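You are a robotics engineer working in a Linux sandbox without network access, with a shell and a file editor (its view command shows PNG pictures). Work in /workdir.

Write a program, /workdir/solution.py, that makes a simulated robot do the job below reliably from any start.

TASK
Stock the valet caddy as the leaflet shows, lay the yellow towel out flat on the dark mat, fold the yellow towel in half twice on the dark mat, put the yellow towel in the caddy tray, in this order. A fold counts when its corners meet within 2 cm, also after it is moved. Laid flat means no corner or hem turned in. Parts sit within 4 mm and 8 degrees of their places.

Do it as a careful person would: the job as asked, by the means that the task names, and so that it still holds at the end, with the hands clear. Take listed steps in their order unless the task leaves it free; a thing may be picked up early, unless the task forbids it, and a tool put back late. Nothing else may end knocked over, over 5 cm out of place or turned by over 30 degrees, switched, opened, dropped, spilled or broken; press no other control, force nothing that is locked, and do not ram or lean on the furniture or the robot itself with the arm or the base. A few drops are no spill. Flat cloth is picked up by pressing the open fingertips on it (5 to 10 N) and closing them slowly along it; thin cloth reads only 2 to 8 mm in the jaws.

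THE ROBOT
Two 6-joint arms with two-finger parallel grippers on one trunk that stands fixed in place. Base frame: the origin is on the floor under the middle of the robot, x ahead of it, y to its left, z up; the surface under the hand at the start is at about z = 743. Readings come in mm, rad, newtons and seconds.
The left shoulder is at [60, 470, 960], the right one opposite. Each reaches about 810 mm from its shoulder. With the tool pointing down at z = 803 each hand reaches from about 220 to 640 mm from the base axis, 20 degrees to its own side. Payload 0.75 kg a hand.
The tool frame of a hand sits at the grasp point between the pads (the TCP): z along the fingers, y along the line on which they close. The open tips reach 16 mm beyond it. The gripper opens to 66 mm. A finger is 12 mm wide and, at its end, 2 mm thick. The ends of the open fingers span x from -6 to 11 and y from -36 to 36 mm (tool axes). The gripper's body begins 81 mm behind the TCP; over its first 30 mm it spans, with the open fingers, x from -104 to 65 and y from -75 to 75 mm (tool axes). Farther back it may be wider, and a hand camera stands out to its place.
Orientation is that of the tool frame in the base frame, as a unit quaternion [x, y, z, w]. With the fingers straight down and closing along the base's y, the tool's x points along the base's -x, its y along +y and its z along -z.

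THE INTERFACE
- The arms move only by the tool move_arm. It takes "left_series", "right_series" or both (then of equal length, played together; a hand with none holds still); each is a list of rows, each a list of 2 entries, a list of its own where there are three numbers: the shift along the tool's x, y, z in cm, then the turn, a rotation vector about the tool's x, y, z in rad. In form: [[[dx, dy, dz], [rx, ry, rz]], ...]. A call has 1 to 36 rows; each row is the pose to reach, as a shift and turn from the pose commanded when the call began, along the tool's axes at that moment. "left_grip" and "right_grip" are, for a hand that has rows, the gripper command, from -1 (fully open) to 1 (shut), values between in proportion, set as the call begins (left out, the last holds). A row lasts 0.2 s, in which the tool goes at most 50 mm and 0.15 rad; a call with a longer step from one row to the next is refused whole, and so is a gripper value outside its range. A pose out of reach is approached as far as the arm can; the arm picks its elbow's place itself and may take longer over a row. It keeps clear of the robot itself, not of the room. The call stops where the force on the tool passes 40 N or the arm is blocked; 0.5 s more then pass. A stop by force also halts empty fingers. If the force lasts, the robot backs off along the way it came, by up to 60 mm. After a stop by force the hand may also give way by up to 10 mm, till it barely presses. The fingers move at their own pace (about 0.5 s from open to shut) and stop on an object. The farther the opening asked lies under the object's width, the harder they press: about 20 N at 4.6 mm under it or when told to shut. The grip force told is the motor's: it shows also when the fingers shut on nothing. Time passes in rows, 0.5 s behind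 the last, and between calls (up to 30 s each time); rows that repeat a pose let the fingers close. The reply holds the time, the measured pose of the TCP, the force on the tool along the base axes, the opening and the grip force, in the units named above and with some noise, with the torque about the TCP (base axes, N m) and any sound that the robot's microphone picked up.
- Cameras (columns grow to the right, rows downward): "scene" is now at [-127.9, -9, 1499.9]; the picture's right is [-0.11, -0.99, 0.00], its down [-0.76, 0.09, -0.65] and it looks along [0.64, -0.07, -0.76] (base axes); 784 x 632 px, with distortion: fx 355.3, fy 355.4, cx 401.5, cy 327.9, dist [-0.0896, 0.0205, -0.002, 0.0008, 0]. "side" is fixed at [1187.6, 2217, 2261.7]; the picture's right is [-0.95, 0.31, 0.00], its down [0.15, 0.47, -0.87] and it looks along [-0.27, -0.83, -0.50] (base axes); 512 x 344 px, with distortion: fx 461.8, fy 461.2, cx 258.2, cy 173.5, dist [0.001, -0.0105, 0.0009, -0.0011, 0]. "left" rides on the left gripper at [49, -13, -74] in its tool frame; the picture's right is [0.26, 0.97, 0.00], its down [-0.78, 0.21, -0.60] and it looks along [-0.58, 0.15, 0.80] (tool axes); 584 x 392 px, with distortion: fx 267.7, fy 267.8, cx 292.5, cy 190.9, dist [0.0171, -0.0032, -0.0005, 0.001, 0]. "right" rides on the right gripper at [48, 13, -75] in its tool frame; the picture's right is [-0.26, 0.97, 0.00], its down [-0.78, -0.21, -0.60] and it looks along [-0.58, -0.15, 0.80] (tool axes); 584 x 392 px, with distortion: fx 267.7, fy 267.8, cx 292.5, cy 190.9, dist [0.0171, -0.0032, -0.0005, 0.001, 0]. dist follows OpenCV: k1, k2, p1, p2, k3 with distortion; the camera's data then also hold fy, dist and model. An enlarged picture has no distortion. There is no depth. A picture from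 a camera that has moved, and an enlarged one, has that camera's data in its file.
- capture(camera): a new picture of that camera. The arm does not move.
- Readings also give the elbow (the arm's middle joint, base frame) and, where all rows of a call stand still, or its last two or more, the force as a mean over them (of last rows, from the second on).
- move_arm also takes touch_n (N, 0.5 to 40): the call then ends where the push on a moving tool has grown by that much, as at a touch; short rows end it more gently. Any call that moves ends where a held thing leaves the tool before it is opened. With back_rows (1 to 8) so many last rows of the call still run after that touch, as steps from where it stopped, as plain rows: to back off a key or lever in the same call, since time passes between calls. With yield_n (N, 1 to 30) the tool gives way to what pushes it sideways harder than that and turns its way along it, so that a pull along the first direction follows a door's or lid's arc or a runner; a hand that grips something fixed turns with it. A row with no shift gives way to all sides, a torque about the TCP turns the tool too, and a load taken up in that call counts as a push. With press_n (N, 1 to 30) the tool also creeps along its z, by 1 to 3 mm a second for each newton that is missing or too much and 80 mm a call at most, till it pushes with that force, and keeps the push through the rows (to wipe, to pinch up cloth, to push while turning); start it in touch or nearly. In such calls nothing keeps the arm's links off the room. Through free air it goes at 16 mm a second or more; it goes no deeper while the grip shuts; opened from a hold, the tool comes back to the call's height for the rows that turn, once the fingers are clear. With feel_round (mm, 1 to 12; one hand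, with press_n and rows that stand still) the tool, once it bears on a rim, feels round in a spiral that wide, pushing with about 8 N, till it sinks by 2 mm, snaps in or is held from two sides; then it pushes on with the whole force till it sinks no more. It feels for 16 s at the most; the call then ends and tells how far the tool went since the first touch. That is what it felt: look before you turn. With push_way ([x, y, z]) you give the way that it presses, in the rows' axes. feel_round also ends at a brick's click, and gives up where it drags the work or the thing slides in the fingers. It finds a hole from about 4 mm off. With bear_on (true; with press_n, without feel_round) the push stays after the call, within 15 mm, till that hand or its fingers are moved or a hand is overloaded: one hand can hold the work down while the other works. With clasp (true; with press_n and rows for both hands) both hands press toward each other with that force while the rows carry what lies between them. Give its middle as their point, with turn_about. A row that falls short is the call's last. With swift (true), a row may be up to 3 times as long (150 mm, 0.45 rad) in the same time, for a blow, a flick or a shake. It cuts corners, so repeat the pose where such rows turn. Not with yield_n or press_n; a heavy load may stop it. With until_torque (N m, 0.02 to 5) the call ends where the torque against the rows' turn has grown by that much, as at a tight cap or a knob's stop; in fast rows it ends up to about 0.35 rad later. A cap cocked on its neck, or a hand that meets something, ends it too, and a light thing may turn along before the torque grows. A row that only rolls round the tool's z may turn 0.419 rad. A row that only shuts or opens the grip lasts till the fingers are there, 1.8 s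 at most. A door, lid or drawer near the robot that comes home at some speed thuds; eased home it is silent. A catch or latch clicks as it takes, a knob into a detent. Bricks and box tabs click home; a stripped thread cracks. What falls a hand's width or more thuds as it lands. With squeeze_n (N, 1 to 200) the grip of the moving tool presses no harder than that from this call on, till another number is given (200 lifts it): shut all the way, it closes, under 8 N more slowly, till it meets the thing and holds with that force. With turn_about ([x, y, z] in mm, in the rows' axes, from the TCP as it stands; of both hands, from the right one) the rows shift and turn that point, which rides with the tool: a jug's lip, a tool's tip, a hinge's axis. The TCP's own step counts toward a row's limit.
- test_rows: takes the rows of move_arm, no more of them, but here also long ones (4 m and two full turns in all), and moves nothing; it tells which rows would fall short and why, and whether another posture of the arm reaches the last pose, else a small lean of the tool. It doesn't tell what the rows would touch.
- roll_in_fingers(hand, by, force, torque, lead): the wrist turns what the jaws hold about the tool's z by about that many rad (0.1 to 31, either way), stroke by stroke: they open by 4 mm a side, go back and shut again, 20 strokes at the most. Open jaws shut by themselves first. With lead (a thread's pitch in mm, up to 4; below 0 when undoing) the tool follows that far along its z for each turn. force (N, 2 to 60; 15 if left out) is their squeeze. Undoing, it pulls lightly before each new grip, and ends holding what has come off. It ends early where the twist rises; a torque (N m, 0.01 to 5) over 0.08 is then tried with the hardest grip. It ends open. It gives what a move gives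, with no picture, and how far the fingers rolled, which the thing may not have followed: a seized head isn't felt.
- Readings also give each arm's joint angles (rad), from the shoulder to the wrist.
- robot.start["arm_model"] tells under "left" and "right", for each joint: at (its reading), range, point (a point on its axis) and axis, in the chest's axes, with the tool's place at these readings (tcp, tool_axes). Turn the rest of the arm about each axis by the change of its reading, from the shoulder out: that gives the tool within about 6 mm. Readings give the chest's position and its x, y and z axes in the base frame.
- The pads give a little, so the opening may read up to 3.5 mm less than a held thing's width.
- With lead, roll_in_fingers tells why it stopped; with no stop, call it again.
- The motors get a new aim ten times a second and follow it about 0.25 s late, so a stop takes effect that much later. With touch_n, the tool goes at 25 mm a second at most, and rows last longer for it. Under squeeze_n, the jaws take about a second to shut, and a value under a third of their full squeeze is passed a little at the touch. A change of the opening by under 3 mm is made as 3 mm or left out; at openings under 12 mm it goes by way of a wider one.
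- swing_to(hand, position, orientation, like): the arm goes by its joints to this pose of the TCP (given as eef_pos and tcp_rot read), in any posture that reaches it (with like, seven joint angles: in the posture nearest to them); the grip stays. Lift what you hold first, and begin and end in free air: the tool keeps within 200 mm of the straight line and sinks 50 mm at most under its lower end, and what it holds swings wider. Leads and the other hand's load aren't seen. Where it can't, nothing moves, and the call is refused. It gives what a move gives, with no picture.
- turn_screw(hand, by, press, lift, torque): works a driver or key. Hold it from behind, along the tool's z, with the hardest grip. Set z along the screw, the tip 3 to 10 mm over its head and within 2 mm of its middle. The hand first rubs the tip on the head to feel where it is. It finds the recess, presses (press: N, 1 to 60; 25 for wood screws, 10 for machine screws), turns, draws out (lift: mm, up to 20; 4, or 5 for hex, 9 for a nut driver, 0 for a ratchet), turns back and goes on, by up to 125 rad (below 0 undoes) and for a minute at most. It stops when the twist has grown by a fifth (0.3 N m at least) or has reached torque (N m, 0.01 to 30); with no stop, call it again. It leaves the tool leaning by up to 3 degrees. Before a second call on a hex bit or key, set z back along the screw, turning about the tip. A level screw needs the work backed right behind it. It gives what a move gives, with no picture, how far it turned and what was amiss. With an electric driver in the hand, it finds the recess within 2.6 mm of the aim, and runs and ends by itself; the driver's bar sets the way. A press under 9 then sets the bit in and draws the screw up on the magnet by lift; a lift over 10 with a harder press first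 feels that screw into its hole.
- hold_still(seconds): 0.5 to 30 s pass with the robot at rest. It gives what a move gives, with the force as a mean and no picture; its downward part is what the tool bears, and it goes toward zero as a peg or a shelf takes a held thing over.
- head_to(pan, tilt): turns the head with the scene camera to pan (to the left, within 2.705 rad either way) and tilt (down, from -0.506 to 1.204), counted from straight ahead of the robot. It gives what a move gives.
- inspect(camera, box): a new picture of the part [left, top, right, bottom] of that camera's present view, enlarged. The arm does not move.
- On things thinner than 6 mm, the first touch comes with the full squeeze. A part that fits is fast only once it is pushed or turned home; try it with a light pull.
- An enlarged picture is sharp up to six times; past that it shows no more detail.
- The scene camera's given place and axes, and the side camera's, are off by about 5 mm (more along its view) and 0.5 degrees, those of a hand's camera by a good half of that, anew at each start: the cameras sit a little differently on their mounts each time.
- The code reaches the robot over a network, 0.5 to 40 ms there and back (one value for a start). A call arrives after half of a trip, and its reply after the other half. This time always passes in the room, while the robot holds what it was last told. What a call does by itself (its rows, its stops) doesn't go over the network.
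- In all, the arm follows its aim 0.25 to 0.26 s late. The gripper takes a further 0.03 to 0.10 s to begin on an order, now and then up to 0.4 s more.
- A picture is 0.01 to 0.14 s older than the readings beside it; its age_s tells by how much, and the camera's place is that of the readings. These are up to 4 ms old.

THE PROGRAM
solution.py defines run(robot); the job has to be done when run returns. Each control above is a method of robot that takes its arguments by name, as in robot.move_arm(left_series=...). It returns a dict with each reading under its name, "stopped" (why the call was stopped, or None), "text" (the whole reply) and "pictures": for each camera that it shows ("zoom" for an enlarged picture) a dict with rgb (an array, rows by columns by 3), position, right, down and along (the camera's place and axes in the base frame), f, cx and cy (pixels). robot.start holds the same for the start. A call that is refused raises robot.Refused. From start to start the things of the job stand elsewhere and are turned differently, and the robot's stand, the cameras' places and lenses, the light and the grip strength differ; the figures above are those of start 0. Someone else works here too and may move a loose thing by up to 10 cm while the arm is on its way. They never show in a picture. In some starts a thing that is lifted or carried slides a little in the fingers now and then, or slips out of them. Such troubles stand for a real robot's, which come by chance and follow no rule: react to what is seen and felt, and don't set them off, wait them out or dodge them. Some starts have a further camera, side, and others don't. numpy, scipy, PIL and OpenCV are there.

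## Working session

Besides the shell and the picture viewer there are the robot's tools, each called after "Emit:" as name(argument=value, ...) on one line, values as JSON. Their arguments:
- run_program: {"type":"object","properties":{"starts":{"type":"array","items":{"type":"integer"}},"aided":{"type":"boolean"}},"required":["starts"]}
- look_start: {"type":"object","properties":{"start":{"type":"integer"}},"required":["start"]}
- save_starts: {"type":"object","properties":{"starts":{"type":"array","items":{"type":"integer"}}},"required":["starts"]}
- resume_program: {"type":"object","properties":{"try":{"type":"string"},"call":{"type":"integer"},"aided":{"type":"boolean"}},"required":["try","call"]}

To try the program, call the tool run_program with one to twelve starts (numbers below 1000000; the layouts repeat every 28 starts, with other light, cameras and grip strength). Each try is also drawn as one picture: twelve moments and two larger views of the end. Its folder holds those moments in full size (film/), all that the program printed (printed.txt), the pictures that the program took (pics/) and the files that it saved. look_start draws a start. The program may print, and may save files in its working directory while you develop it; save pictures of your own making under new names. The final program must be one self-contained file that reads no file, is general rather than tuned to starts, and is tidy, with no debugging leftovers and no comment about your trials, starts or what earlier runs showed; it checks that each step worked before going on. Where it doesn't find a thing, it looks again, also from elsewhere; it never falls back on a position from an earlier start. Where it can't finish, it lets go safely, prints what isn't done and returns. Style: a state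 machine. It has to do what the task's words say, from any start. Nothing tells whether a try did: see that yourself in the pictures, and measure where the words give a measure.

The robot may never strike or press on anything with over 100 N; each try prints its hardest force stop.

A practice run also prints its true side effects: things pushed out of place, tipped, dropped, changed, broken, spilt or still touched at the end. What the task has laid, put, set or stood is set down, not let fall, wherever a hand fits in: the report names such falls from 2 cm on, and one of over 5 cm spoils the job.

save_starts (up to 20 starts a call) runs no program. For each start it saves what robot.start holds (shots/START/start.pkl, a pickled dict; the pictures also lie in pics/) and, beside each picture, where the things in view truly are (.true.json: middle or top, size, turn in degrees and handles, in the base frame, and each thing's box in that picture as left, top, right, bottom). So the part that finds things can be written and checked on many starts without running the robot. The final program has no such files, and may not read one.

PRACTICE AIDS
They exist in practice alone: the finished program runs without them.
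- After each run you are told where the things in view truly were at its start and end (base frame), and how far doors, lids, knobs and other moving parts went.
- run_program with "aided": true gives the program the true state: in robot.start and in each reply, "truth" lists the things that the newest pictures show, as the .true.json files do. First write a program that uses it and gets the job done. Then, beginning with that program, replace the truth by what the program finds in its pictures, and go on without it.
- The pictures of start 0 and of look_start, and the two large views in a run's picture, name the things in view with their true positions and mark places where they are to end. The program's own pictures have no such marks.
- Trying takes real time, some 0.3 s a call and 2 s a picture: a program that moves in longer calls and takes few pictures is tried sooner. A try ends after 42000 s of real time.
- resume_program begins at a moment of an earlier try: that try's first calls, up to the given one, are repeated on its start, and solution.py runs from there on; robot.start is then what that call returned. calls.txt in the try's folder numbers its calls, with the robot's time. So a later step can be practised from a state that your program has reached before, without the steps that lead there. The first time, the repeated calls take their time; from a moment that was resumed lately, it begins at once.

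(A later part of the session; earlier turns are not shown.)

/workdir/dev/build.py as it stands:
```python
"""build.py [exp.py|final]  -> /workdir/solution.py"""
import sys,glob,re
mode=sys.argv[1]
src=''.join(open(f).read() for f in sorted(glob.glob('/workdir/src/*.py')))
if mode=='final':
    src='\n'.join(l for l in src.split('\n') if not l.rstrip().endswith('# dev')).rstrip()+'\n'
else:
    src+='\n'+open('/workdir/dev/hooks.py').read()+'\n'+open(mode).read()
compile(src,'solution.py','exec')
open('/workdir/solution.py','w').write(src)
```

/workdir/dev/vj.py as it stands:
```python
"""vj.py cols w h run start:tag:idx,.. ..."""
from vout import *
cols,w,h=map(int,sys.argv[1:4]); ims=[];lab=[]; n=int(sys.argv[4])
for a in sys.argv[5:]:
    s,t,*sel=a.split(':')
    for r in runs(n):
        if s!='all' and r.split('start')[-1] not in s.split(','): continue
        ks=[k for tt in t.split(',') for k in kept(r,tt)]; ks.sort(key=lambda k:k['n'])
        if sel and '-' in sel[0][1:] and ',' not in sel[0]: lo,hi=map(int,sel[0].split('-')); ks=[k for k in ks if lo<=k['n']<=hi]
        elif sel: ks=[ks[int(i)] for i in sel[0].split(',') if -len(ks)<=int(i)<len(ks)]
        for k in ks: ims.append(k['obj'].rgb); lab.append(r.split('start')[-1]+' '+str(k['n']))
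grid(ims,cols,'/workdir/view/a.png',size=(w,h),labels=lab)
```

```bash
cd /workdir; grep -H -E "FOLD2|TRAY|FOLD in|FOLD held" runs/04[3-8]_*/log.txt | cut -c6-150 | head -60
```

```text
044_start11/log.txt:[496 817s 2171r] FOLD2 [107.0,67.0,25.0,44.0,90.0,48.0]
044_start11/log.txt:[531 883s 2499r] TRAY [[93.4,-61.2],[35.7,-24.0],[60.0,-42.9],[95.0,-72.2]] [71.0,40.0,11.0,32.0,78.0,47.0]
044_start16/log.txt:[643 1062s 3178r] FOLD2 [85.0,30.0,26.0,55.0,75.0,26.0]
044_start16/log.txt:[678 1124s 3453r] TRAY [[103.4,-64.8],[37.5,-34.9],[86.0,-58.7],[93.2,-49.5]] [73.0,19.0,21.0,54.0,61.0,19.0]
044_start4/log.txt:[594 996s 2837r] FOLD2 [49.0,34.0,33.0,22.0,55.0,51.0]
044_start4/log.txt:[630 1059s 3067r] TRAY [[-92.1,10.0],[-75.7,48.0],[-83.4,23.7],[-172.5,-43.5]] [42.0,35.0,104.0,38.0,138.0,112.0]
044_start7/log.txt:[615 1020s 2988r] FOLD2 [25.0,30.0,7.0,11.0,20.0,25.0]
044_start7/log.txt:[647 1078s 3216r] TRAY [[-62.7,101.8],[-72.1,56.5],[-74.8,85.1],[-80.4,96.8]] [46.0,21.0,19.0,29.0,41.0,13.0]
046_start27/log.txt:[633 1015s 1805r] FOLD2 [23.0,26.0,11.0,10.0,17.0,19.0]
046_start27/log.txt:[647 1038s 1846r] FOLD held [12.0,14.0,10.0,4.0,22.0,24.0]
046_start27/log.txt:[655 1058s 1927r] FOLD in [242.0,254.0,13.0,12.0,245.0,257.0]
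046_start27/log.txt:[664 1068s 1946r] TRAY [[84.7,-41.0],[-46.8,148.8],[-51.8,159.1],[84.0,-65.2]] [235.0,246.0,27.0,12.0,253.0,264.0]
047_start20/log.txt:[759 1219s 2131r] FOLD2 [107.0,133.0,133.0,98.0,90.0,10.0]
047_start20/log.txt:[774 1243s 2166r] FOLD held [104.0,124.0,127.0,98.0,97.0,6.0] 2.80
047_start20/log.txt:[782 1261s 2228r] FOLD in [81.0,232.0,236.0,168.0,170.0,6.0]
047_start20/log.txt:[784 1264s 2233r] == CHECK_TRAY
047_start20/log.txt:[789 1268s 2238r] TRAY [[-134.2,46.4],[-68.2,6.4],[85.6,-58.5],[77.7,-70.3]] [86.0,246.0,245.0,167.0,165.0,14.0]
047_start25/log.txt:[760 1228s 2129r] FOLD2 [13.0,10.0,14.0,14.0,9.0,18.0]
047_start25/log.txt:[774 1250s 2166r] FOLD held [8.0,24.0,14.0,25.0,7.0,30.0] 2.70
047_start25/log.txt:[782 1269s 2234r] FOLD in [5.0,24.0,161.0,26.0,157.0,157.0]
047_start25/log.txt:[784 1272s 2242r] == CHECK_TRAY
047_start25/log.txt:[789 1276s 2248r] TRAY [[-65.8,-66.0],[-66.6,-57.0],[-71.3,-74.3],[-0.6,76.6]] [9.0,17.0,157.0,23.0,149.0,167.0]
```

```bash
cd /workdir; for v in 044 046 047; do echo "=== $v"; awk '/def stow/,/def check_tray|def lay_down/' src_$v/90_towel_job.py | grep -v "^$" | cut -c1-170 | head -32; done; ls exp dev
```

```text
=== 044
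    def stow(self):
        """Takes the folded towel by its fold and draws it over the tray's wall into the tray."""
        rig, arm = self.rig, self.rig.right
        rig.rest(rig.left)
        self.locate_caddy()
        corners = self.towel.quad()
        inward = unit(corners[1] - corners[0] + corners[2] - corners[3])
        place = pinch_place(arm, corners[[0, 3]].mean(0) + 14 * inward, inward, CLOTH_Z + 3, math.pi / 2)
        if place is None:
            raise Trouble("the folded towel is out of reach")
        options = []
        for sign in (1, -1):
            way = sign * heading(self.caddy.yaw)
            end = self.caddy.world(TRAY_MIDDLE) + 50 * way
            for laps in (-1, 0, 1):
                yaw = place.yaw + wrap(bearing(-way) - bearing(inward)) + 2 * math.pi * laps
                last = Place(at(end, TRAY_Z + 30), yaw)
                if arm.reaches(last) and clearance(last, 30.0, self.standing()) > 0:
                    options.append((abs(yaw - arm.azimuth(end)), yaw, way, end))
        if not options:
            raise Trouble("the tray is out of reach")
        _, yaw, way, end = min(options, key=lambda option: option[0])
        scoop(rig, arm, place, inward)
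        drop = SIDE / 2 - 30
        track = laying(end, way, drop, 60.0, 14.0)
        track[:3, 2] += [30, 32, 20]
        lead(rig, {arm: [at(place.tip[:2] + 60 * inward, track[0, 2])]}, speed=90)
        towel('hang3'); scene(self.mat, 'p_hang3', 830., (150, 200, 100))  # dev
        lead(rig, {arm: [at(arm.place.tip, TRAVEL_Z + 20), at(track[0], TRAVEL_Z + 20)]}, {arm: yaw})
        lead(rig, {arm: track[:1]}, pause=3)
        lead(rig, {arm: track[1:]}, speed=70)
        let_lie(rig, {arm: 0.3 * way})
=== 046
    def stow(self):
        """Takes the folded towel by its four corners and lays it into the tray."""
        rig, arm = self.rig, self.rig.right
        rig.rest(rig.left)
        self.locate_caddy()
        corners = self.towel.quad()
        frame = self.towel.box()[0]
        signs = -np.sign(frame.local(corners[self.stack]))
        ways = np.array([heading(frame.yaw), across(heading(frame.yaw))]) * signs[:, None]
        corner, middle = self.towel.corner_near(corners[self.stack], ways), corners.mean(0)
        kind = [0, 1, 0, 2, 0][VARIANT(self) // 8 % 5]  # dev
        trace('VARIANT stow', kind)  # dev
        if kind == 0:
            inward = unit(ways.sum(0))
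            held = corner + 23 * inward
            place = pinch_place(arm, held, across(inward), MAT_Z, arm.azimuth(held))
            drop, slide = math.sqrt(2) * SIDE / 2 - 23, 0.0
        else:
            inward = ways[0]
            held = corner + 34 * inward + (42 if kind == 1 else 78) * ways[1]
            place = pinch_place(arm, held - PINCH_OPENING / 2 * inward, inward, MAT_Z + 4, math.pi / 2)
            drop, slide = SIDE / 2 - 30, 60.0
        if place is None:
            raise Trouble("the folded towel is out of reach")
        options = []
        for quarters in range(-6, 7):
            laid = Frame(self.caddy.world(TRAY_MIDDLE), self.caddy.yaw + quarters * math.pi / 2)
            end, turn = laid.world(Frame(middle, frame.yaw).local(held)), laid.yaw - frame.yaw
            way = -heading(bearing(inward) + turn)
            last = Place(at(end, TRAY_Z + TIP + 10), place.yaw + turn)
            to_block = way @ across(heading(self.caddy.yaw))
            if (-0.9 < to_block < 0.3 and arm.reaches(last, last.shifted(at(-drop * way, drop)))
=== 047
    def stow(self):
        """Takes the folded towel by its four corners and lays it into the tray."""
        rig, arm = self.rig, self.rig.right
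        rig.rest(rig.left)
        self.locate_caddy()
        corner = self.towel.hem(self.stack, NEAR_LEFT + NEAR_RIGHT - self.stack)[0][0]
        inward = unit(self.towel.quad().mean(0) - corner)
        kind = VARIANT(self) // 4 % 3  # dev
        trace('VARIANT stow', kind)  # dev
        if kind == 0:
            held = corner + 25 * inward
            place = pinch_place(arm, held, across(inward), MAT_Z, bearing(inward))
        else:
            grasp = 40.0 if kind == 1 else 52.0
            held = corner + (grasp + 4) * inward
            place = scoop_place(arm, held, inward, MAT_Z, 4, arm.azimuth(held), grasp=grasp)
        if place is None:
            raise Trouble("the folded towel is out of reach")
        drop = math.sqrt(2) * SIDE / 2 - length(held - corner)
        yaw, way, end = self.tray_landing(place, held, inward, drop)
        pinch(rig, arm, place, FULL_OPENING) if kind == 0 else scoop(rig, arm, place, inward, grasp)
        trace('FOLD held', fold_dist(towel('held3')), arm.width)  # dev
        track = laying(end, way, drop, 0.0, 14.0)
        high = HOLE_Z + BOTTLE.height + drop + 20
        self.left_at = self.caddy.world(TRAY_MIDDLE)
        lead(rig, {arm: [at(held + 25 * inward, MAT_Z + 0.5 * drop), at(held + 0.4 * drop * inward, MAT_Z + drop),
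                         at(held + 0.4 * drop * inward, high)]}, speed=90)
        trace('FOLD hung', fold_dist(towel('hang4')), arm.width); snap('p_hang3', arm.place.tip - 100 * UP, (120, 150, 120))  # dev
        lead(rig, {arm: [at(track[0], high)]}, {arm: yaw}, speed=100)
        lead(rig, {arm: track[:1]}, pause=3)
        snap('p_over', at(self.caddy.world(TRAY_MIDDLE), 830.0), (120, 120, 100))  # dev
        lead(rig, {arm: track[1:]}, speed=70)
dev:
__pycache__
align.py
b.sh
build.py
common.py
design.py
dry.py
dry2.py
e.py
edit.py
explib.py
f1.py
fing.py
fitcal.py
fric.py
g1.py
g2.py
hooks.py
lag.py
lag2.py
layouts.pkl
lib.py
mkres.py
mock.py
plot.py
show.py
sl.py
stiff.py
t.py
t1.py
t_black.py
t_black2.py
t_cal.py
t_hover.py
t_kit.py
t_seat.py
tl.py
v1.py
v2.py
v3.py
v4.py
v5.py
v6.py
vclose.py
vheap.py
vheld.py
vhover.py
vj.py
vmix.py
vout.py
vs.py
wd.py

exp:
base.py
c1.py
c2.py
cl.py
cm.py
e1.py
e2.py
e2b.py
e3.py
e4.py
e5.py
full.py
p1.py
res.py
s1.py
s2.py
s3.py
s4.py
s5.py
s6.py
s7.py
s8.py
stock.py
t1.py
t2.py
tw.py
```

```bash
cd /workdir; grep -A22 "VARIANT stow" runs/047_start25/log.txt | cut -c1-200; echo; grep -A16 "VARIANT stow" runs/046_start27/log.txt | cut -c1-200; cat dev/mkres.py; cat exp/res.py; cat dev/b.sh
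```

```text
[764 1233s 2135r] VARIANT stow 0
[767 1240s 2141r]   down [-0.4,-1.1,18.7] [1.5,-9.5]
[768 1242s 2142r]   down [-0.7,1.8,12.1] [-1.3,-6.1]
[769 1243s 2143r]   down [-0.35,0.47,2.34] [-0.42,2.77]
[770 1245s 2145r]   pressed [279.0,68.6,744.8] [0.1,-0.2,10.6]
[771 1250s 2162r]   pinched [279.7,67.9,745.0] 2.70
[774 1250s 2166r] TOWEL held3 [[276.0,68.0,755.0],[281.0,63.0,752.0],[281.0,60.0,777.0],[284.0,59.0,747.0]] open 0.23 top 780.00 {}
[774 1250s 2166r] FOLD held [8.0,24.0,14.0,25.0,7.0,30.0] 2.70
[776 1256s 2183r] TOWEL hang4 [[326.0,8.0,1094.0],[331.0,5.0,1090.0],[326.0,-3.0,1113.0],[352.0,79.0,851.0]] open 0.12 top 1115.00 {}
[776 1256s 2183r] FOLD hung [7.0,22.0,254.0,25.0,251.0,276.0] 2.70
[782 1269s 2234r] TOWEL in [[421.0,-473.0,762.0],[424.0,-470.0,759.0],[429.0,-469.0,784.0],[516.0,-344.0,745.0]] open 0.20 top 797.00 {}
[782 1269s 2234r] FOLD in [5.0,24.0,161.0,26.0,157.0,157.0]
[784 1272s 2242r] == CHECK_TRAY
[784 1272s 2242r] SAVED job
[789 1276s 2248r] TOWEL tray [[425.0,-471.0,747.0],[426.0,-462.0,746.0],[418.0,-478.0,761.0],[517.0,-344.0,745.0]] open 0.22 top 796.00 {}
[789 1276s 2248r] TRAY [[-65.8,-66.0],[-66.6,-57.0],[-71.3,-74.3],[-0.6,76.6]] [9.0,17.0,157.0,23.0,149.0,167.0]
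[793 1281s 2252r] measures [529.5,-430.2] -0.75 [-17.0,72.7,-43.3,21.3] rag 27.69 area 0.24
[793 1281s 2252r] TROUBLE the towel does not lie folded in the tray
[793 1281s 2252r] == FIND_TOWEL
[793 1281s 2252r] SAVED job
[798 1287s 2259r] TOWEL scan [[425.0,-471.0,747.0],[426.0,-462.0,746.0],[418.0,-478.0,761.0],[517.0,-344.0,745.0]] open 0.22 top 796.00 {}
[798 1287s 2259r] end

[637 1021s 1812r] VARIANT stow 0
[640 1028s 1817r]   down [-0.3,-0.2,20.2] [1.45,-2.09]
[641 1029s 1819r]   down [-0.6,-0.8,8.1] [-3.56,-4.67]
[642 1030s 1821r]   down [1.32,0.69,4.06] [0.84,-4.01]
[643 1032s 1824r]   pressed [488.9,-90.8,744.0] [-14.6,-11.8,9.8]
[644 1037s 1840r]   pinched [488.6,-92.0,743.7] 10.10
[647 1038s 1846r] TOWEL held3 [[493.0,-94.0,774.0],[489.0,-97.0,763.0],[485.0,-98.0,763.0],[498.0,-96.0,783.0]] open 0.22 top 798.00 {}
[647 1038s 1846r] FOLD held [12.0,14.0,10.0,4.0,22.0,24.0]
[649 1043s 1867r] TOWEL hang3 [[424.0,-49.0,1100.0],[460.0,-8.0,827.0],[453.0,-19.0,812.0],[426.0,-55.0,1111.0]] open 0.09 top 1120.00 {}
[649 1043s 1867r] FOLD hung [278.0,291.0,13.0,20.0,290.0,302.0]
[655 1058s 1927r] TOWEL in [[624.0,-623.0,760.0],[426.0,-489.0,795.0],[417.0,-481.0,797.0],[630.0,-623.0,771.0]] open 0.25 top 840.00 {}
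[655 1058s 1927r] FOLD in [242.0,254.0,13.0,12.0,245.0,257.0]
[664 1068s 1946r] TOWEL tray [[628.0,-601.0,753.0],[426.0,-489.0,795.0],[417.0,-482.0,797.0],[638.0,-623.0,765.0]] open 0.26 top 840.00 {}
[664 1068s 1946r] TRAY [[84.7,-41.0],[-46.8,148.8],[-51.8,159.1],[84.0,-65.2]] [235.0,246.0,27.0,12.0,253.0,264.0]
[664 1068s 1946r] measures [488.6,-595.5] -0.75 [87.6,-78.7,65.8,-21.2] rag 21.26 area 0.27
[665 1073s 1950r] end
"""mkres.py run:call ... -> exp/res.py, the calibration that resumed experiments need"""
from lib import *
import base64
out=[]
for a in sys.argv[1:]:
    run,call=a.split(':'); r='/workdir/runs/'+run; d=pickle.load(open(r+'/job.pkl','rb'))
    off=d.get('first',0)
    rep=[c[3] for c in calls(r) if c[0]+off<=int(call) and 'left_eef_pos' in c[3]][-1]
    st={k:d['start'][k] for k in ('arm_model','chest position')}
    out.append(dict(key=np.r_[rep['left_eef_pos'],rep['right_eef_pos']],start=st,arms=d['arms'],mat=d['mat'],caddy=d['caddy'],call=int(call),name=a))
open('/workdir/exp/res.py','w').write('''
import base64 as _b
_RES=_pickle.loads(_b.b64decode(%r))
def resumed(robot,cls):
    s=robot.start; d=min(_RES,key=lambda d:length(d['key']-np.r_[s['left_eef_pos'],s['right_eef_pos']]))
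    robot.start={**s,**d['start'],'pictures':{n:robot.capture(camera=n)['pictures'][n] for n in ('left','right')}}
    job=cls(robot); Dev.first=d['call']; job.resume_name=d['name']; trace('RESUMED',d['name'])
    for a,c in zip(job.rig.arms,d['arms']): a.offsets,a.mount,a.gains=c['offsets'],c['mount'],c['gains']
    job.mat=Frame(*d['mat']); job.caddy=Frame(*d['caddy']); save_job(job)
    return job
'''%base64.b64encode(pickle.dumps(out)))

import base64 as _b
_RES=_pickle.loads(_b.b64decode(b'gASVRSAAAAAAAABdlCh9lCiMA2tleZSMFm51bXB5Ll9jb3JlLm11bHRpYXJyYXmUjAxfcmVjb25zdHJ1Y3SUk5SMBW51bXB5lIwHbmRhcnJheZSTlEsAhZRDAWKUh5RSlChLAUsGhZRoBowFZHR5cGWUk5SMAmY4lImIh5RSlChLA4wBPJROTk5K/////0r/////SwB0lGKJQzDNzMzMzHR0QDMzMzMza31AzczMzMxukEDNzMzMzAx/QDMzMzMzk13AzczMzMyqkECUdJRijAVzdGFydJR9lCiMCWFybV9tb2RlbJR9lCiMBGxlZnSUfZQojAJhdJRdlChHP+aJIlMRHwxHP73B55Z8rqdHAAAAAAAAAABHP/g1XvH93r5Hv0yCFsYVIqdHP/hnYg7o0Q9HP+aCAc1fmcRljAVyYW5nZZRdlChdlChHwAhvRJEpiJBHQAhvRJEpiJBlXZQoR7/9CtA9mpVCRz/zjDTBqKxcZV2UKEcAAAAAAAAAAEcAAAAAAAAAAGVdlChHP6HfuTibUgBHQAjagElme19lXZQoR8AIb0SRKYiQR0AIb0SRKYiQZV2UKEe//VJUYKpkw0dAAZfG+9Jz1mVdlChHwAhvRJEpiJBHQAhvRJEpiJBlZYwFcG9pbnSUXZQoXZQoR0BOAAAAAAAAR0B9YAAAAAAAR8BIDMzMzMzNZV2UKEdATgAAAAAAAEdAfWAAAAAAAEcAAAAAAAAAAGVdlChHQE4AAAAAAABHQH1gAAAAAABHAAAAAAAAAABlXZQoR0BgczMzMzMzR0B5kzMzMzMzR0ByMZmZmZmaZV2UKEdAcbzMzMzMzUdAcX5mZmZmZkdAcXZmZmZmZmVdlChHQHZ8zMzMzM1HQGrmZmZmZmZHQHEYAAAAAABlXZQoR0B2bmZmZmZmR0BrBmZmZmZmR0BlGZmZmZmaZWWMBGF4aXOUXZQoXZQoRwAAAAAAAAAARwAAAAAAAAAAR7/wAAAAAAAAZV2UKEc/5LhR64UeuEc/6GJN0vGp/EcAAAAAAAAAAGVdlChHAAAAAAAAAABHAAAAAAAAAABHAAAAAAAAAABlXZQoRz/kuFHrhR64Rz/oYk3S8an8RwAAAAAAAAAAZV2UKEe/6FenhsImgUc/5K9PDYRNAUc/reaa1Cw8n2VdlChHP+S5I6Kcd5pHP+hiTdLxqfxHP0o24uscQy1lXZQoRz+DC+De0ojOR7+CbpeNT987Rz/v/y5I6KceZWWMBnNsaWRlc5RdlCiJiYmJiYmJZYwDdGNwlF2UKEdAdmAAAAAAAEdAayAAAAAAAEdAUnMzMzMzM2WMCXRvb2xfYXhlc5RdlChdlChHv/AAAAAAAABHPxo24uscQy1HP4FocrAgxJxlXZQoRz8qNuLrHEMtRz/wAAAAAAAARz+CbpeNT987ZV2UKEe/gWhysCDEnEc/gm6XjU/fO0e/7/8uSOinHmVldYwFcmlnaHSUfZQoaB1dlChHP+yEdvKlpGpHP8uctoSL61tHAAAAAAAAAABHP/YRChN/OMVHP1E0BOpKjBVHP/joFFDv3JxHP+xqqOtGNJhlaB9dlChdlChHwAhvRJEpiJBHQAhvRJEpiJBlXZQoR7/9CtA9mpVCRz/zjDTBqKxcZV2UKEcAAAAAAAAAAEcAAAAAAAAAAGVdlChHP6HfuTibUgBHQAjagElme19lXZQoR8AIb0SRKYiQR0AIb0SRKYiQZV2UKEe//VJUYKpkw0dAAZfG+9Jz1mVdlChHwAhvRJEpiJBHQAhvRJEpiJBlZWgoXZQoXZQoR0BOAAAAAAAAR8B9YAAAAAAAR8BIAAAAAAAAZV2UKEdATgAAAAAAAEfAfWAAAAAAAEcAAAAAAAAAAGVdlChHQE4AAAAAAABH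wH1gAAAAAABHAAAAAAAAAABlXZQoR0BhHMzMzMzNR8B3bMzMzMzNR0BxhMzMzMzNZV2UKEdAcGmZmZmZmkfAa2mZmZmZmkdAcTgAAAAAAGVdlChHQHRWZmZmZmZHwGGwAAAAAABHQHERmZmZmZplXZQoR0B0SZmZmZmaR8BhyZmZmZmaR0BlCZmZmZmaZWVoMV2UKF2UKEcAAAAAAAAAAEcAAAAAAAAAAEc/8AAAAAAAAGVdlChHv+jkjopx3mpHP+Qb2lEZzgdHAAAAAAAAAABlXZQoRwAAAAAAAAAARwAAAAAAAAAARwAAAAAAAAAAZV2UKEe/6OSOinHeakc/5BvaURnOB0cAAAAAAAAAAGVdlChHP+QbCJoCdSVHP+jiGWUr08NHv5itq59Vmz1lXZQoR7/o47zTWoWIRz/kHKwIMSbpRz9SBbwBo24vZV2UKEe/fX2/SH/Lkke/fRTjvNNahke/7/8uSOinHmVlaDpdlCiJiYmJiYmJZWg8XZQoR0B0QAAAAAAAR8Bh3MzMzMzNR0BSUzMzMzMzZWg+XZQoXZQoR7/wAAAAAAAAR79keuFHrhR7Rz96NuLrHEMtZV2UKEe/ZHrhR64Ue0c/8AAAAAAAAEe/fRTjvNNahmVdlChHv3o24uscQy1Hv30U47zTWoZHv/AAAAAAAABlZXV1jA5jaGVzdCBwb3NpdGlvbpRdlChHv7mZmZmZmZpHv7mZmZmZmZpHQI4AAAAAAABldYwEYXJtc5RdlCh9lCiMB29mZnNldHOUaAVoCEsAhZRoCoeUUpQoSwFLBoWUaA+MAmY4lImIh5RSlChLA2gTTk5OSv////9K/////0sAdJRiiUMws8TJctx4bL/IcYu49vdpP4/t3sM3EYe/lpDNExAceD9+5qVK/zqFP46RMm1darE/lHSUYowFbW91bnSUaAVoCEsAhZRoCoeUUpQoSwFLBoWUaHCJQzBOv4o/F9D9P46/5zi+csu/v2Cbkw2LA0Ds6jOW4t8zv0DlHm/bOly/SMTaKYs+Sb+UdJRijANsYWeUaAVoCEsAhZRoCoeUUpQoSwFLBoWUaHCJQzD6fmq8dJNoP9zCF6jw2aW/+n5qvHSTeL+0iQZ12othP/yp8dJNYmA//Knx0k1icD+UdJRijAVnYWluc5RoBWgISwCFlGgKh5RSlChLAUsDhZRocIlDGAAAAAAAAPA/hP1WG+o/8D+KIpvhtJjwP5R0lGJ1fZQoaGloBWgISwCFlGgKh5RSlChLAUsGhZRocIlDMMDiNL1DHGE/KGmmOatobD/022vPh9+Jv1+dGM1plnK/J7Mkm5SDgz9el0snv1OMP5R0lGJodGgFaAhLAIWUaAqHlFKUKEsBSwaFlGhwiUMw4QSeO22jFEAsRfKXyw8GQCE5g44QlQjAE56lgrqEWL/Sec/uHathPzTa9H4N4PS+lHSUYmh7aAVoCEsAhZRoCoeUUpQoSwFLBoWUaHCJQzD6fmq8dJNoP5JSGgFc6KW/+n5qvHSTeL8BwAcs0blfv/yp8dJNYmA//Knx0k1icD+UdJRiaIJoBWgISwCFlGgKh5RSlChLAUsDhZRocIlDGFh6V4dhbPA/FS+QSbow8D8AAAAAAADwP5R0lGJ1ZYwDbWF0lGgFaAhLAIWUaAqHlFKUKEsBSwKFlGhwiUMQ0lTUr7lbe0Ab0yzYQklOwJR0lGJoA4wGc2NhbGFylJOUaBJDCIzvjwnvMQg/lIaUUpSGlIwFY2FkZHmUaAVoCEsAhZRoCoeUUpQoSwFLAoWUaHCJQxC7qcU2Q457QLwgdjWTGn3AlHSUYmiqaBJDCJsRQbec8fI/lIaUUpSGlIwEY2FsbJRN0AGMBG5hbWWUjA8wNDBfc3RhcnQxNTo0NjSUdX2UKGgCaAVoCEsAhZRoCoeUUpQoSwFLBoWUaBKJQzBmZmZmZm5+QM3MzMzMrFxAmpmZmZnzkEAAAAAAAAh1QJqZmZmZeX3AmpmZmZmHkECUdJRiaBd9lChoGX2UKIwEbGVmdJR9lCiMAmF0lF2UKEc/1Y7zTWoWHkc/xD2alUIcBEc/JkhA4XGfgEc/92VVxS5y2ke/QQoTfzjFQ0c/+JAjY7JXAEc/1XJHRTjvNWWMBXJhbmdllF2UKF2UKEfACG9EkSmIkEdACG9EkSmIkGVdlChHv/0K0D2alUJHP/OMNMGorFxlXZQoRwAAAAAAAAAARwAAAAAAAAAAZV2UKEc/od+5OJtSAEdACNqASWZ7X2VdlChHwAhvRJEpiJBHQAhvRJEpiJBlXZQoR7/9UlRgqmTDR0ABl8b70nPWZV2UKEfACG9EkSmIkEdACG9EkSmIkGVljAVwb2ludJRdlChdlChHQE4AAAAAAABHQH1gAAAAAABH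wEgMzMzMzM1lXZQoR0BOAAAAAAAAR0B9YAAAAAAARwAAAAAAAAAAZV2UKEdATgAAAAAAAEdAfWAAAAAAAEcAAAAAAAAAAGVdlChHQGQDMzMzMzNHQHswAAAAAABHQHHuZmZmZmZlXZQoR0B1yZmZmZmaR0B3DmZmZmZmR0BxTmZmZmZmZV2UKEdAe65mZmZmZkdAdP5mZmZmZkdAcQAAAAAAAGVdlChHQHuYAAAAAABHQHUIAAAAAABHQGTpmZmZmZplZYwEYXhpc5RdlChdlChHAAAAAAAAAABHAAAAAAAAAABHv/AAAAAAAABlXZQoRz/VJUYKpkwwRz/uM5wOvt+kRwAAAAAAAAAAZV2UKEcAAAAAAAAAAEcAAAAAAAAAAEcAAAAAAAAAAGVdlChHP9UlRgqmTDBHP+4znA6+36RHAAAAAAAAAABlXZQoR7/uKpkwvg3tRz/VHrhR64UfRz+pZSvTw2ETZV2UKEc/1SbpeNT99Ec/7jOcDr7fpEc/QGJN0vGp/GVdlChHP4qfvnbItDlHv3TjvNNahYhHP+//Lkjopx5lZYwGc2xpZGVzlF2UKImJiYmJiYlljAN0Y3CUXZQoR0B7hmZmZmZmR0B1EAAAAAAAR0BSEzMzMzMzZYwJdG9vbF9heGVzlF2UKF2UKEe/7/8uSOinHkc/Sjbi6xxDLUc/iPxQSBbwB2VdlChHP0o24uscQy1HP/AAAAAAAABHP3TjvNNahYhlXZQoR7+I/FBIFvAHRz9047zTWoWIR7/v/y5I6KceZWV1jAVyaWdodJR9lChoyF2UKEc/7rThHbypaUc/4YPPLPldT0cAAAAAAAAAAEc/8cTQE6kqMEc/TIIWxhUip0c/+ABzV+Zw40c/7pQHiWE9MmVoyl2UKF2UKEfACG9EkSmIkEdACG9EkSmIkGVdlChHv/0K0D2alUJHP/OMNMGorFxlXZQoRwAAAAAAAAAARwAAAAAAAAAAZV2UKEc/od+5OJtSAEdACNqASWZ7X2VdlChHwAhvRJEpiJBHQAhvRJEpiJBlXZQoR7/9UlRgqmTDR0ABl8b70nPWZV2UKEfACG9EkSmIkEdACG9EkSmIkGVlaNNdlChdlChHQE4AAAAAAABHwH1gAAAAAABHwEgAAAAAAABlXZQoR0BOAAAAAAAAR8B9YAAAAAAARwAAAAAAAAAAZV2UKEdATgAAAAAAAEfAfWAAAAAAAEcAAAAAAAAAAGVdlChHQGZZmZmZmZpHwHLIAAAAAABHQGwmZmZmZmZlXZQoR0ByUZmZmZmaR8BhKZmZmZmaR0Bp+ZmZmZmaZV2UKEdAdeTMzMzMzUfAS9mZmZmZmkdAaOMzMzMzM2VdlChHQHXTMzMzMzNHwEyMzMzMzM1HQFeZmZmZmZplZWjcXZQoXZQoRwAAAAAAAAAARwAAAAAAAAAARz/wAAAAAAAAZV2UKEe/6jU/fO2RaEc/4lyR0U47zUcAAAAAAAAAAGVdlChHAAAAAAAAAABHAAAAAAAAAABHAAAAAAAAAABlXZQoR7/qNT987ZFoRz/iXJHRTjvNRwAAAAAAAAAAZV2UKEc/4ktdzGPxQUc/6hvaURnOB0e/tkWhysCDEmVdlChHv+o0bcXWOIZHP+JdY4hllK9HP0o24uscQy1lXZQoR7+EeuFHrhR7R7+Ka1Cw8nuzR7/v/y5I6KceZWVo5V2UKImJiYmJiYllaOddlChHQHXEzMzMzM1HwE0mZmZmZmZHv+MzMzMzMzNlaOldlChdlChHv/AAAAAAAABHv2llK9PDYRNHP4ML4N7SiM5lXZQoR79qNuLrHEMtRz/v/y5I6KceR7+Ka1Cw8nuzZV2UKEe/gtdzGPxQSEe/imtQsPJ7s0e/7/8uSOinHmVldXVoZF2UKEe/uZmZmZmZmkc/uZmZmZmZmkdAjgAAAAAAAGV1aGZdlCh9lCiMB29mZnNldHOUaAVoCEsAhZRoCoeUUpQoSwFLBoWUaA+MAmY4lImIh5RSlChLA2gTTk5OSv////9K/////0sAdJRiiUMwd3QthnCBaD85TyHE6MBdP8ZONs4L0Hi/ukP5V7rxhr8HiuD1roGxPxBsba5RNpk/lHSUYowFbW91bnSUaAVoCEsAhZRoCoeUUpQoSwFLBoWUahkBAACJQzAGG0LwRy7cv3CNaaflAfI/Bs7M0rkSGUDRA1x8lvo0P2w2sRBIdTS/RJfbgi6MNr+UdJRijANsYWeUaAVoCEsAhZRoCoeUUpQoSwFLBoWUahkBAACJQzD6fmq8dJNov52V4Ci+Gp+/+n5qvHSTeL/6fmq8dJNoP/yp8dJNYmA//Knx0k1icL+UdJRijAVnYWluc5RoBWgISwCFlGgKh5RSlChLAUsDhZRqGQEAAIlD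GJI1rVA4LfA/AAAAAAAA8D9oxYQYWCDwP5R0lGJ1fZQoahIBAABoBWgISwCFlGgKh5RSlChLAUsGhZRqGQEAAIlDMKMetJGo/H6/suWjzBOyfb+ySfb68TKAP2WUGQG0aJY/aQISSDEZoj9wmC3u4qOTP5R0lGJqHQEAAGgFaAhLAIWUaAqHlFKUKEsBSwaFlGoZAQAAiUMwR8gdT3mzEkBGNfa8g/MSQDRjzwUKfxLAiA2KxDJTcb/lqhlw9Dx4v1rbkXINMDK/lHSUYmokAQAAaAVoCEsAhZRoCoeUUpQoSwFLBoWUahkBAACJQzD6fmq8dJNov/iuPjfJ/J+/+n5qvHSTeL/6fmq8dJNoP/yp8dJNYmA//Knx0k1icL+UdJRiaisBAABoBWgISwCFlGgKh5RSlChLAUsDhZRqGQEAAIlDGAAAAAAAAPA/IJWcl3ql8D+7V6nih2LxP5R0lGJ1ZWiiaAVoCEsAhZRoCoeUUpQoSwFLAoWUahkBAACJQxBTCbM3DpZ6QLUfAIMcakRAlHSUYmiqaBJDCNerxw94XWY/lIaUUpSGlGivaAVoCEsAhZRoCoeUUpQoSwFLAoWUahkBAACJQxDd1f/Y4j94QJi56CMlonjAlHSUYmiqaBJDCJyZyMyyMr8/lIaUUpSGlGi6TdoBaLuMDzA0MF9zdGFydDE2OjQ3NJR1fZQoaAJoBWgISwCFlGgKh5RSlChLAUsGhZRoEolDMGZmZmZmDn5AAAAAAABgYEBmZmZmZvaQQAAAAAAA+HRAzczMzMxUfcCamZmZmXuQQJR0lGJoF32UKGgZfZQojARsZWZ0lH2UKIwCYXSUXZQoRz/Rg88s+V1PR7+v/WDpTuOTRwAAAAAAAAAARz/85amoBJZoR79RNATqSowVRz/2km6XjU/fRz/RZyMkyDZlZYwFcmFuZ2WUXZQoXZQoR8AIb0SRKYiQR0AIb0SRKYiQZV2UKEe//QrQPZqVQkc/84w0waisXGVdlChHAAAAAAAAAABHAAAAAAAAAABlXZQoRz+h37k4m1IAR0AI2oBJZntfZV2UKEfACG9EkSmIkEdACG9EkSmIkGVdlChHv/1SVGCqZMNHQAGXxvvSc9ZlXZQoR8AIb0SRKYiQR0AIb0SRKYiQZWWMBXBvaW50lF2UKF2UKEdATgAAAAAAAEdAfWAAAAAAAEfASAAAAAAAAGVdlChHQE4AAAAAAABHQH1gAAAAAABHAAAAAAAAAABlXZQoR0BOAAAAAAAAR0B9YAAAAAAARwAAAAAAAAAAZV2UKEdAWMzMzMzMzUdAfLAAAAAAAEdAcvGZmZmZmmVdlChHQHIOZmZmZmZHQHlczMzMzM1HQHDLMzMzMzNlXZQoR0B3+zMzMzMzR0B3sZmZmZmaR0BvcAAAAAAAZV2UKEdAd+gAAAAAAEdAd7mZmZmZmkdAYlmZmZmZmmVljARheGlzlF2UKF2UKEcAAAAAAAAAAEcAAAAAAAAAAEe/8AAAAAAAAGVdlChHP9FK9PDYRNBHP+7PQfIS13NHAAAAAAAAAABlXZQoRwAAAAAAAAAARwAAAAAAAAAARwAAAAAAAAAAZV2UKEc/0Ur08NhE0Ec/7s9B8hLXc0cAAAAAAAAAAGVdlChHv+5aHKwIMSdHP9EJa7mMfihHP8YEGJN0vGplXZQoRz/RTjvNNahYRz/uz0HyEtdzRz9QYk3S8an8ZV2UKEc/iMfigkC3gEe/cgW8AaNuL0c/7/8uSOinHmVljAZzbGlkZXOUXZQoiYmJiYmJiWWMA3RjcJRdlChHQHfWZmZmZmZHQHfAAAAAAABHQEnmZmZmZmZljAl0b29sX2F4ZXOUXZQoXZQoR7/v/y5I6KceRz9QYk3S8an8Rz+HJHRTjvNNZV2UKEc/UGJN0vGp/Ec/8AAAAAAAAEc/cgW8AaNuL2VdlChHv4ckdFOO801HP3IFvAGjbi9Hv+//Lkjopx5lZXWMBXJpZ2h0lH2UKGprAQAAXZQoRz/xrqdH2AXmRz/kaF23azu4RwAAAAAAAAAARz/lR28qWkadRz828AaNuLrHRz/9q6nR9gF5Rz/xqxcE/0NCZWptAQAAXZQoXZQoR8AIb0SRKYiQR0AIb0SRKYiQZV2UKEe//QrQPZqVQkc/84w0waisXGVdlChHAAAAAAAAAABHAAAAAAAAAABlXZQoRz+h37k4m1IAR0AI2oBJZntfZV2UKEfACG9EkSmIkEdACG9EkSmIkGVdlChHv/1SVGCqZMNHQAGXxvvSc9ZlXZQoR8AIb0SRKYiQR0AIb0SRKYiQZWVqdgEAAF2UKF2UKEdATgAAAAAAAEfAfWAAAAAAAEfASAzMzMzMzWVdlChHQE4AAAAAAABHwH1gAAAAAABHAAAA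AAAAAABlXZQoR0BOAAAAAAAAR8B9YAAAAAAARwAAAAAAAAAAZV2UKEdAZDZmZmZmZkfAcLszMzMzM0dAabMzMzMzM2VdlChHQG8JmZmZmZpHwFfTMzMzMzNHQHAoAAAAAABlXZQoR0ByOZmZmZmaR8AiZmZmZmZmR0Bx0AAAAAAAZV2UKEdAcizMzMzMzUfAJTMzMzMzM0dAZomZmZmZmmVlan8BAABdlChdlChHAAAAAAAAAABHAAAAAAAAAABHP/AAAAAAAABlXZQoR7/sl41P3ztkRz/cvg3tKIznRwAAAAAAAAAAZV2UKEcAAAAAAAAAAEcAAAAAAAAAAEcAAAAAAAAAAGVdlChHv+yXjU/fO2RHP9y+De0ojOdHAAAAAAAAAABlXZQoRz/btkWhysCDRz/rkjopx3mnRz/Q9B8hLXcyZV2UKEe/7JeNT987ZEc/3LxqfvnbI0c/Ojbi6xxDLWVdlChHv33mmtQsPJ9Hv4xDLKV6eGxHv+//Lkjopx5lZWqIAQAAXZQoiYmJiYmJiWVqigEAAF2UKEdAciMzMzMzM0fAJ8zMzMzMzUdAVVMzMzMzM2VqjAEAAF2UKF2UKEe/8AAAAAAAAEcAAAAAAAAAAEc/ep++dsi0OWVdlChHvxo24uscQy1HP+//Lkjopx5Hv4xDLKV6eGxlXZQoR796n752yLQ5R7+MQyylenhsR7/v/y5I6KceZWV1dWhkXZQoR7+5mZmZmZmaR4AAAAAAAAAAR0COAAAAAAAAZXVoZl2UKH2UKIwHb2Zmc2V0c5RoBWgISwCFlGgKh5RSlChLAUsGhZRoD4wCZjiUiYiHlFKUKEsDaBNOTk5K/////0r/////SwB0lGKJQzDtaRC0RCeRPxNugfhPFHI/3cxXcZZJdL9TC/AsaFOiv9XTLdpVTJo/VIURGy2EjD+UdJRijAVtb3VudJRoBWgISwCFlGgKh5RSlChLAUsGhZRqvAEAAIlDMEaCMAdMTBLAHxrAQuZ/4z/pIBoj6V0SQGa91A2B3mI/4hp2r8h4Uz9uAfJFzY8Uv5R0lGKMA2xhZ5RoBWgISwCFlGgKh5RSlChLAUsGhZRqvAEAAIlDMPp+arx0k2g/ZdgM33Hypb/6fmq8dJN4v8eq1KGFTWI//Knx0k1iYD8pMFUYDbxvP5R0lGKMBWdhaW5zlGgFaAhLAIWUaAqHlFKUKEsBSwOFlGq8AQAAiUMYFbXn/JKO8D9qhOXevR3wPwAAAAAAAPA/lHSUYnV9lChqtQEAAGgFaAhLAIWUaAqHlFKUKEsBSwaFlGq8AQAAiUMwxLpT9eunaL8phqQOCztmv39m/Fl4n2A/lFxh0mWoWL8WlNRNr22iP0u8CFheHIQ/lHSUYmrAAQAAaAVoCEsAhZRoCoeUUpQoSwFLBoWUarwBAACJQzB+hqq+1DH0v1xciXfQ3vO/GURSWG3G/z/kjd3lEdBfvzdNc6+fKly/pzawZDp1Kj+UdJRiascBAABoBWgISwCFlGgKh5RSlChLAUsGhZRqvAEAAIlDMFfh39otk2g/V/IsuEUspr/6fmq8dJN4vxpbiVQFzGA//Knx0k1iYD/8qfHSTWJwP5R0lGJqzgEAAGgFaAhLAIWUaAqHlFKUKEsBSwOFlGq8AQAAiUMYAAAAAAAA8D8W8QkkTx/wP7WGmtlAUPA/lHSUYnVlaKJoBWgISwCFlGgKh5RSlChLAUsChZRqvAEAAIlDEAwBbczA0npA2+xCBGFVQ0CUdJRiaKpoEkMITLlFL+LIcL+UhpRSlIaUaK9oBWgISwCFlGgKh5RSlChLAUsChZRqvAEAAIlDEOX+eEwSTn1A4Vv8Ea8eeMCUdJRiaKpoEkMI/YIwkVgj1j+UhpRSlIaUaLpNwAFou4wPMDQwX3N0YXJ0MjM6NDQ4lHVlLg=='))
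def resumed(robot,cls):
    s=robot.start; d=min(_RES,key=lambda d:length(d['key']-np.r_[s['left_eef_pos'],s['right_eef_pos']]))
    robot.start={**s,**d['start'],'pictures':{n:robot.capture(camera=n)['pictures'][n] for n in ('left','right')}}
    job=cls(robot); Dev.first=d['call']; job.resume_name=d['name']; trace('RESUMED',d['name'])
    for a,c in zip(job.rig.arms,d['arms']): a.offsets,a.mount,a.gains=c['offsets'],c['mount'],c['gains']
    job.mat=Frame(*d['mat']); job.caddy=Frame(*d['caddy']); save_job(job)
    return job
#!/bin/bash
# b.sh exp1 exp2 ... : concatenates experiments and builds
cd /workdir; rm -f /tmp/exp.py; for f in "$@"; do cat exp/$f.py >> /tmp/exp.py; done; python3 dev/build.py /tmp/exp.py
```

```bash
cd /workdir/dev; python3 vj.py 5 320 320 047 25:jaws:700-790 25:p_hang3,p_over,close,peer:700-790 20:jaws:700-790; cp ../view/a.png ../view/b.png; python3 vj.py 5 320 320 048 113:jaws:565-690 121:jaws:556-690
```

```text
(no output)
```

View /workdir/view/b.png

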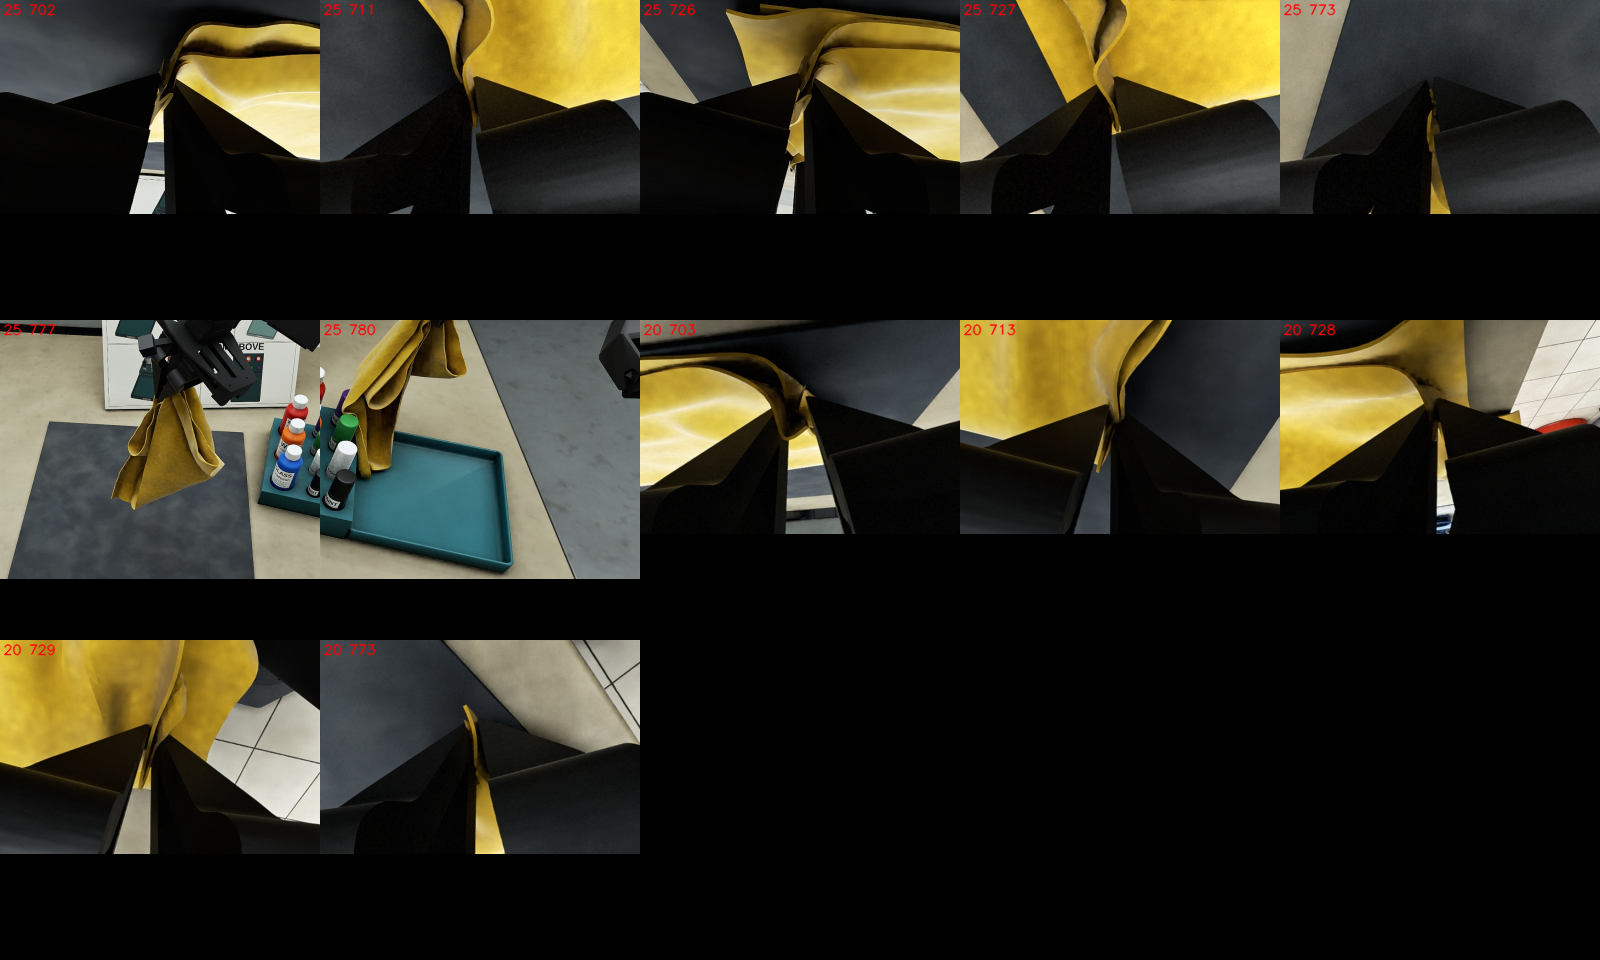

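View /workdir/view/a.png

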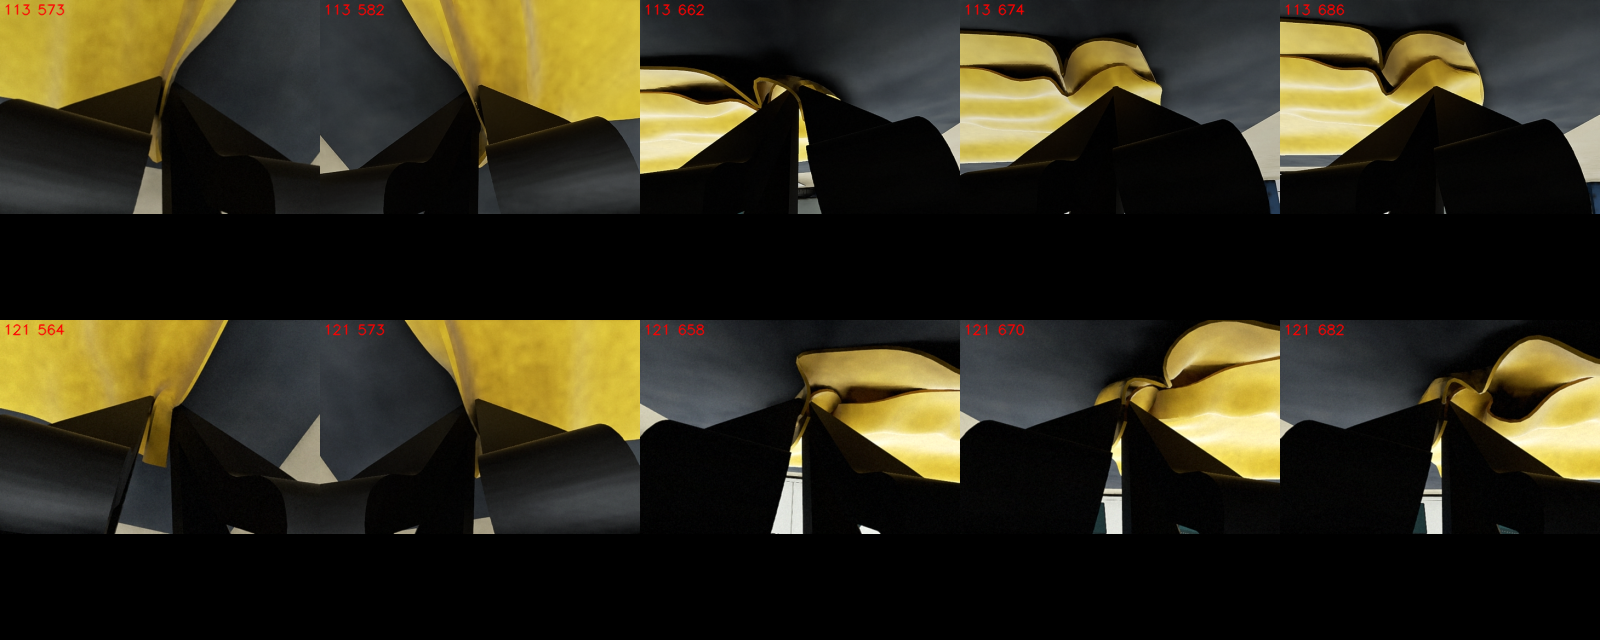

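```bash
cd /workdir; cp solution.py /tmp/sol048.py; cat > solution.py <<'E'
import time
def run(robot):
    t=time.time(); robot.hold_still(seconds=1); print(time.strftime('%H:%M:%S',time.gmtime(t)), round(time.time()-t,1))
E
```

```text
(no output)
```

Emit:
resume_program(try="048_start113", call=24, aided=true)

```text
start 113: the program ran to its end; ended at 45 s after 1 calls; force stops 0; side effects: none; picture: runs/049_start113/film.png
truly, at the start (base frame, mm): valet caddy middle [439.0, -522.0, 760.0], turned 40.0 degrees; glass cleaner bottle middle [367.0, 435.0, 800.0], turned 121.0 degrees; wax bottle middle [318.0, 204.0, 800.0], turned -105.0 degrees; wheel cleaner bottle middle [328.0, 309.0, 800.0], turned -101.0 degrees; touch-up paint stick middle [248.0, 214.0, 782.0], turned -25.0 degrees; lacquer stick middle [327.0, 373.0, 782.0], turned 0.0 degrees; door seal stick middle [234.0, 355.0, 782.0], turned 169.0 degrees; lock oil stick middle [272.0, 308.0, 782.0], turned 165.0 degrees; yellow towel middle [555.0, 270.0, 762.0], its own corners [[553.0, 299.0, 741.0], [642.0, 264.0, 749.0], [637.0, 253.0, 774.0], [411.0, 285.0, 743.0]], 24% lying open; dark mat top [435.0, -60.0, 743.0], turned -90.0 degrees; caddy tray top [477.0, -567.0, 744.0], turned 40.0 degrees
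truly, at the end (base frame, mm): valet caddy middle [439.0, -522.0, 760.0], turned 40.0 degrees; glass cleaner bottle middle [367.0, 435.0, 800.0], turned 121.0 degrees; wax bottle middle [318.0, 204.0, 800.0], turned -105.0 degrees; wheel cleaner bottle middle [328.0, 309.0, 800.0], turned -101.0 degrees; touch-up paint stick middle [248.0, 214.0, 782.0], turned -25.0 degrees; lacquer stick middle [327.0, 373.0, 782.0], turned 0.0 degrees; door seal stick middle [234.0, 355.0, 782.0], turned 169.0 degrees; lock oil stick middle [272.0, 308.0, 782.0], turned 165.0 degrees; yellow towel middle [555.0, 270.0, 762.0], its own corners [[553.0, 299.0, 741.0], [642.0, 264.0, 749.0], [637.0, 253.0, 774.0], [411.0, 285.0, 743.0]], 24% lying open; dark mat top [435.0, -60.0, 743.0], turned -90.0 degrees; caddy tray top [477.0, -567.0, 744.0], turned 40.0 degrees
11:04:09 1.3
```

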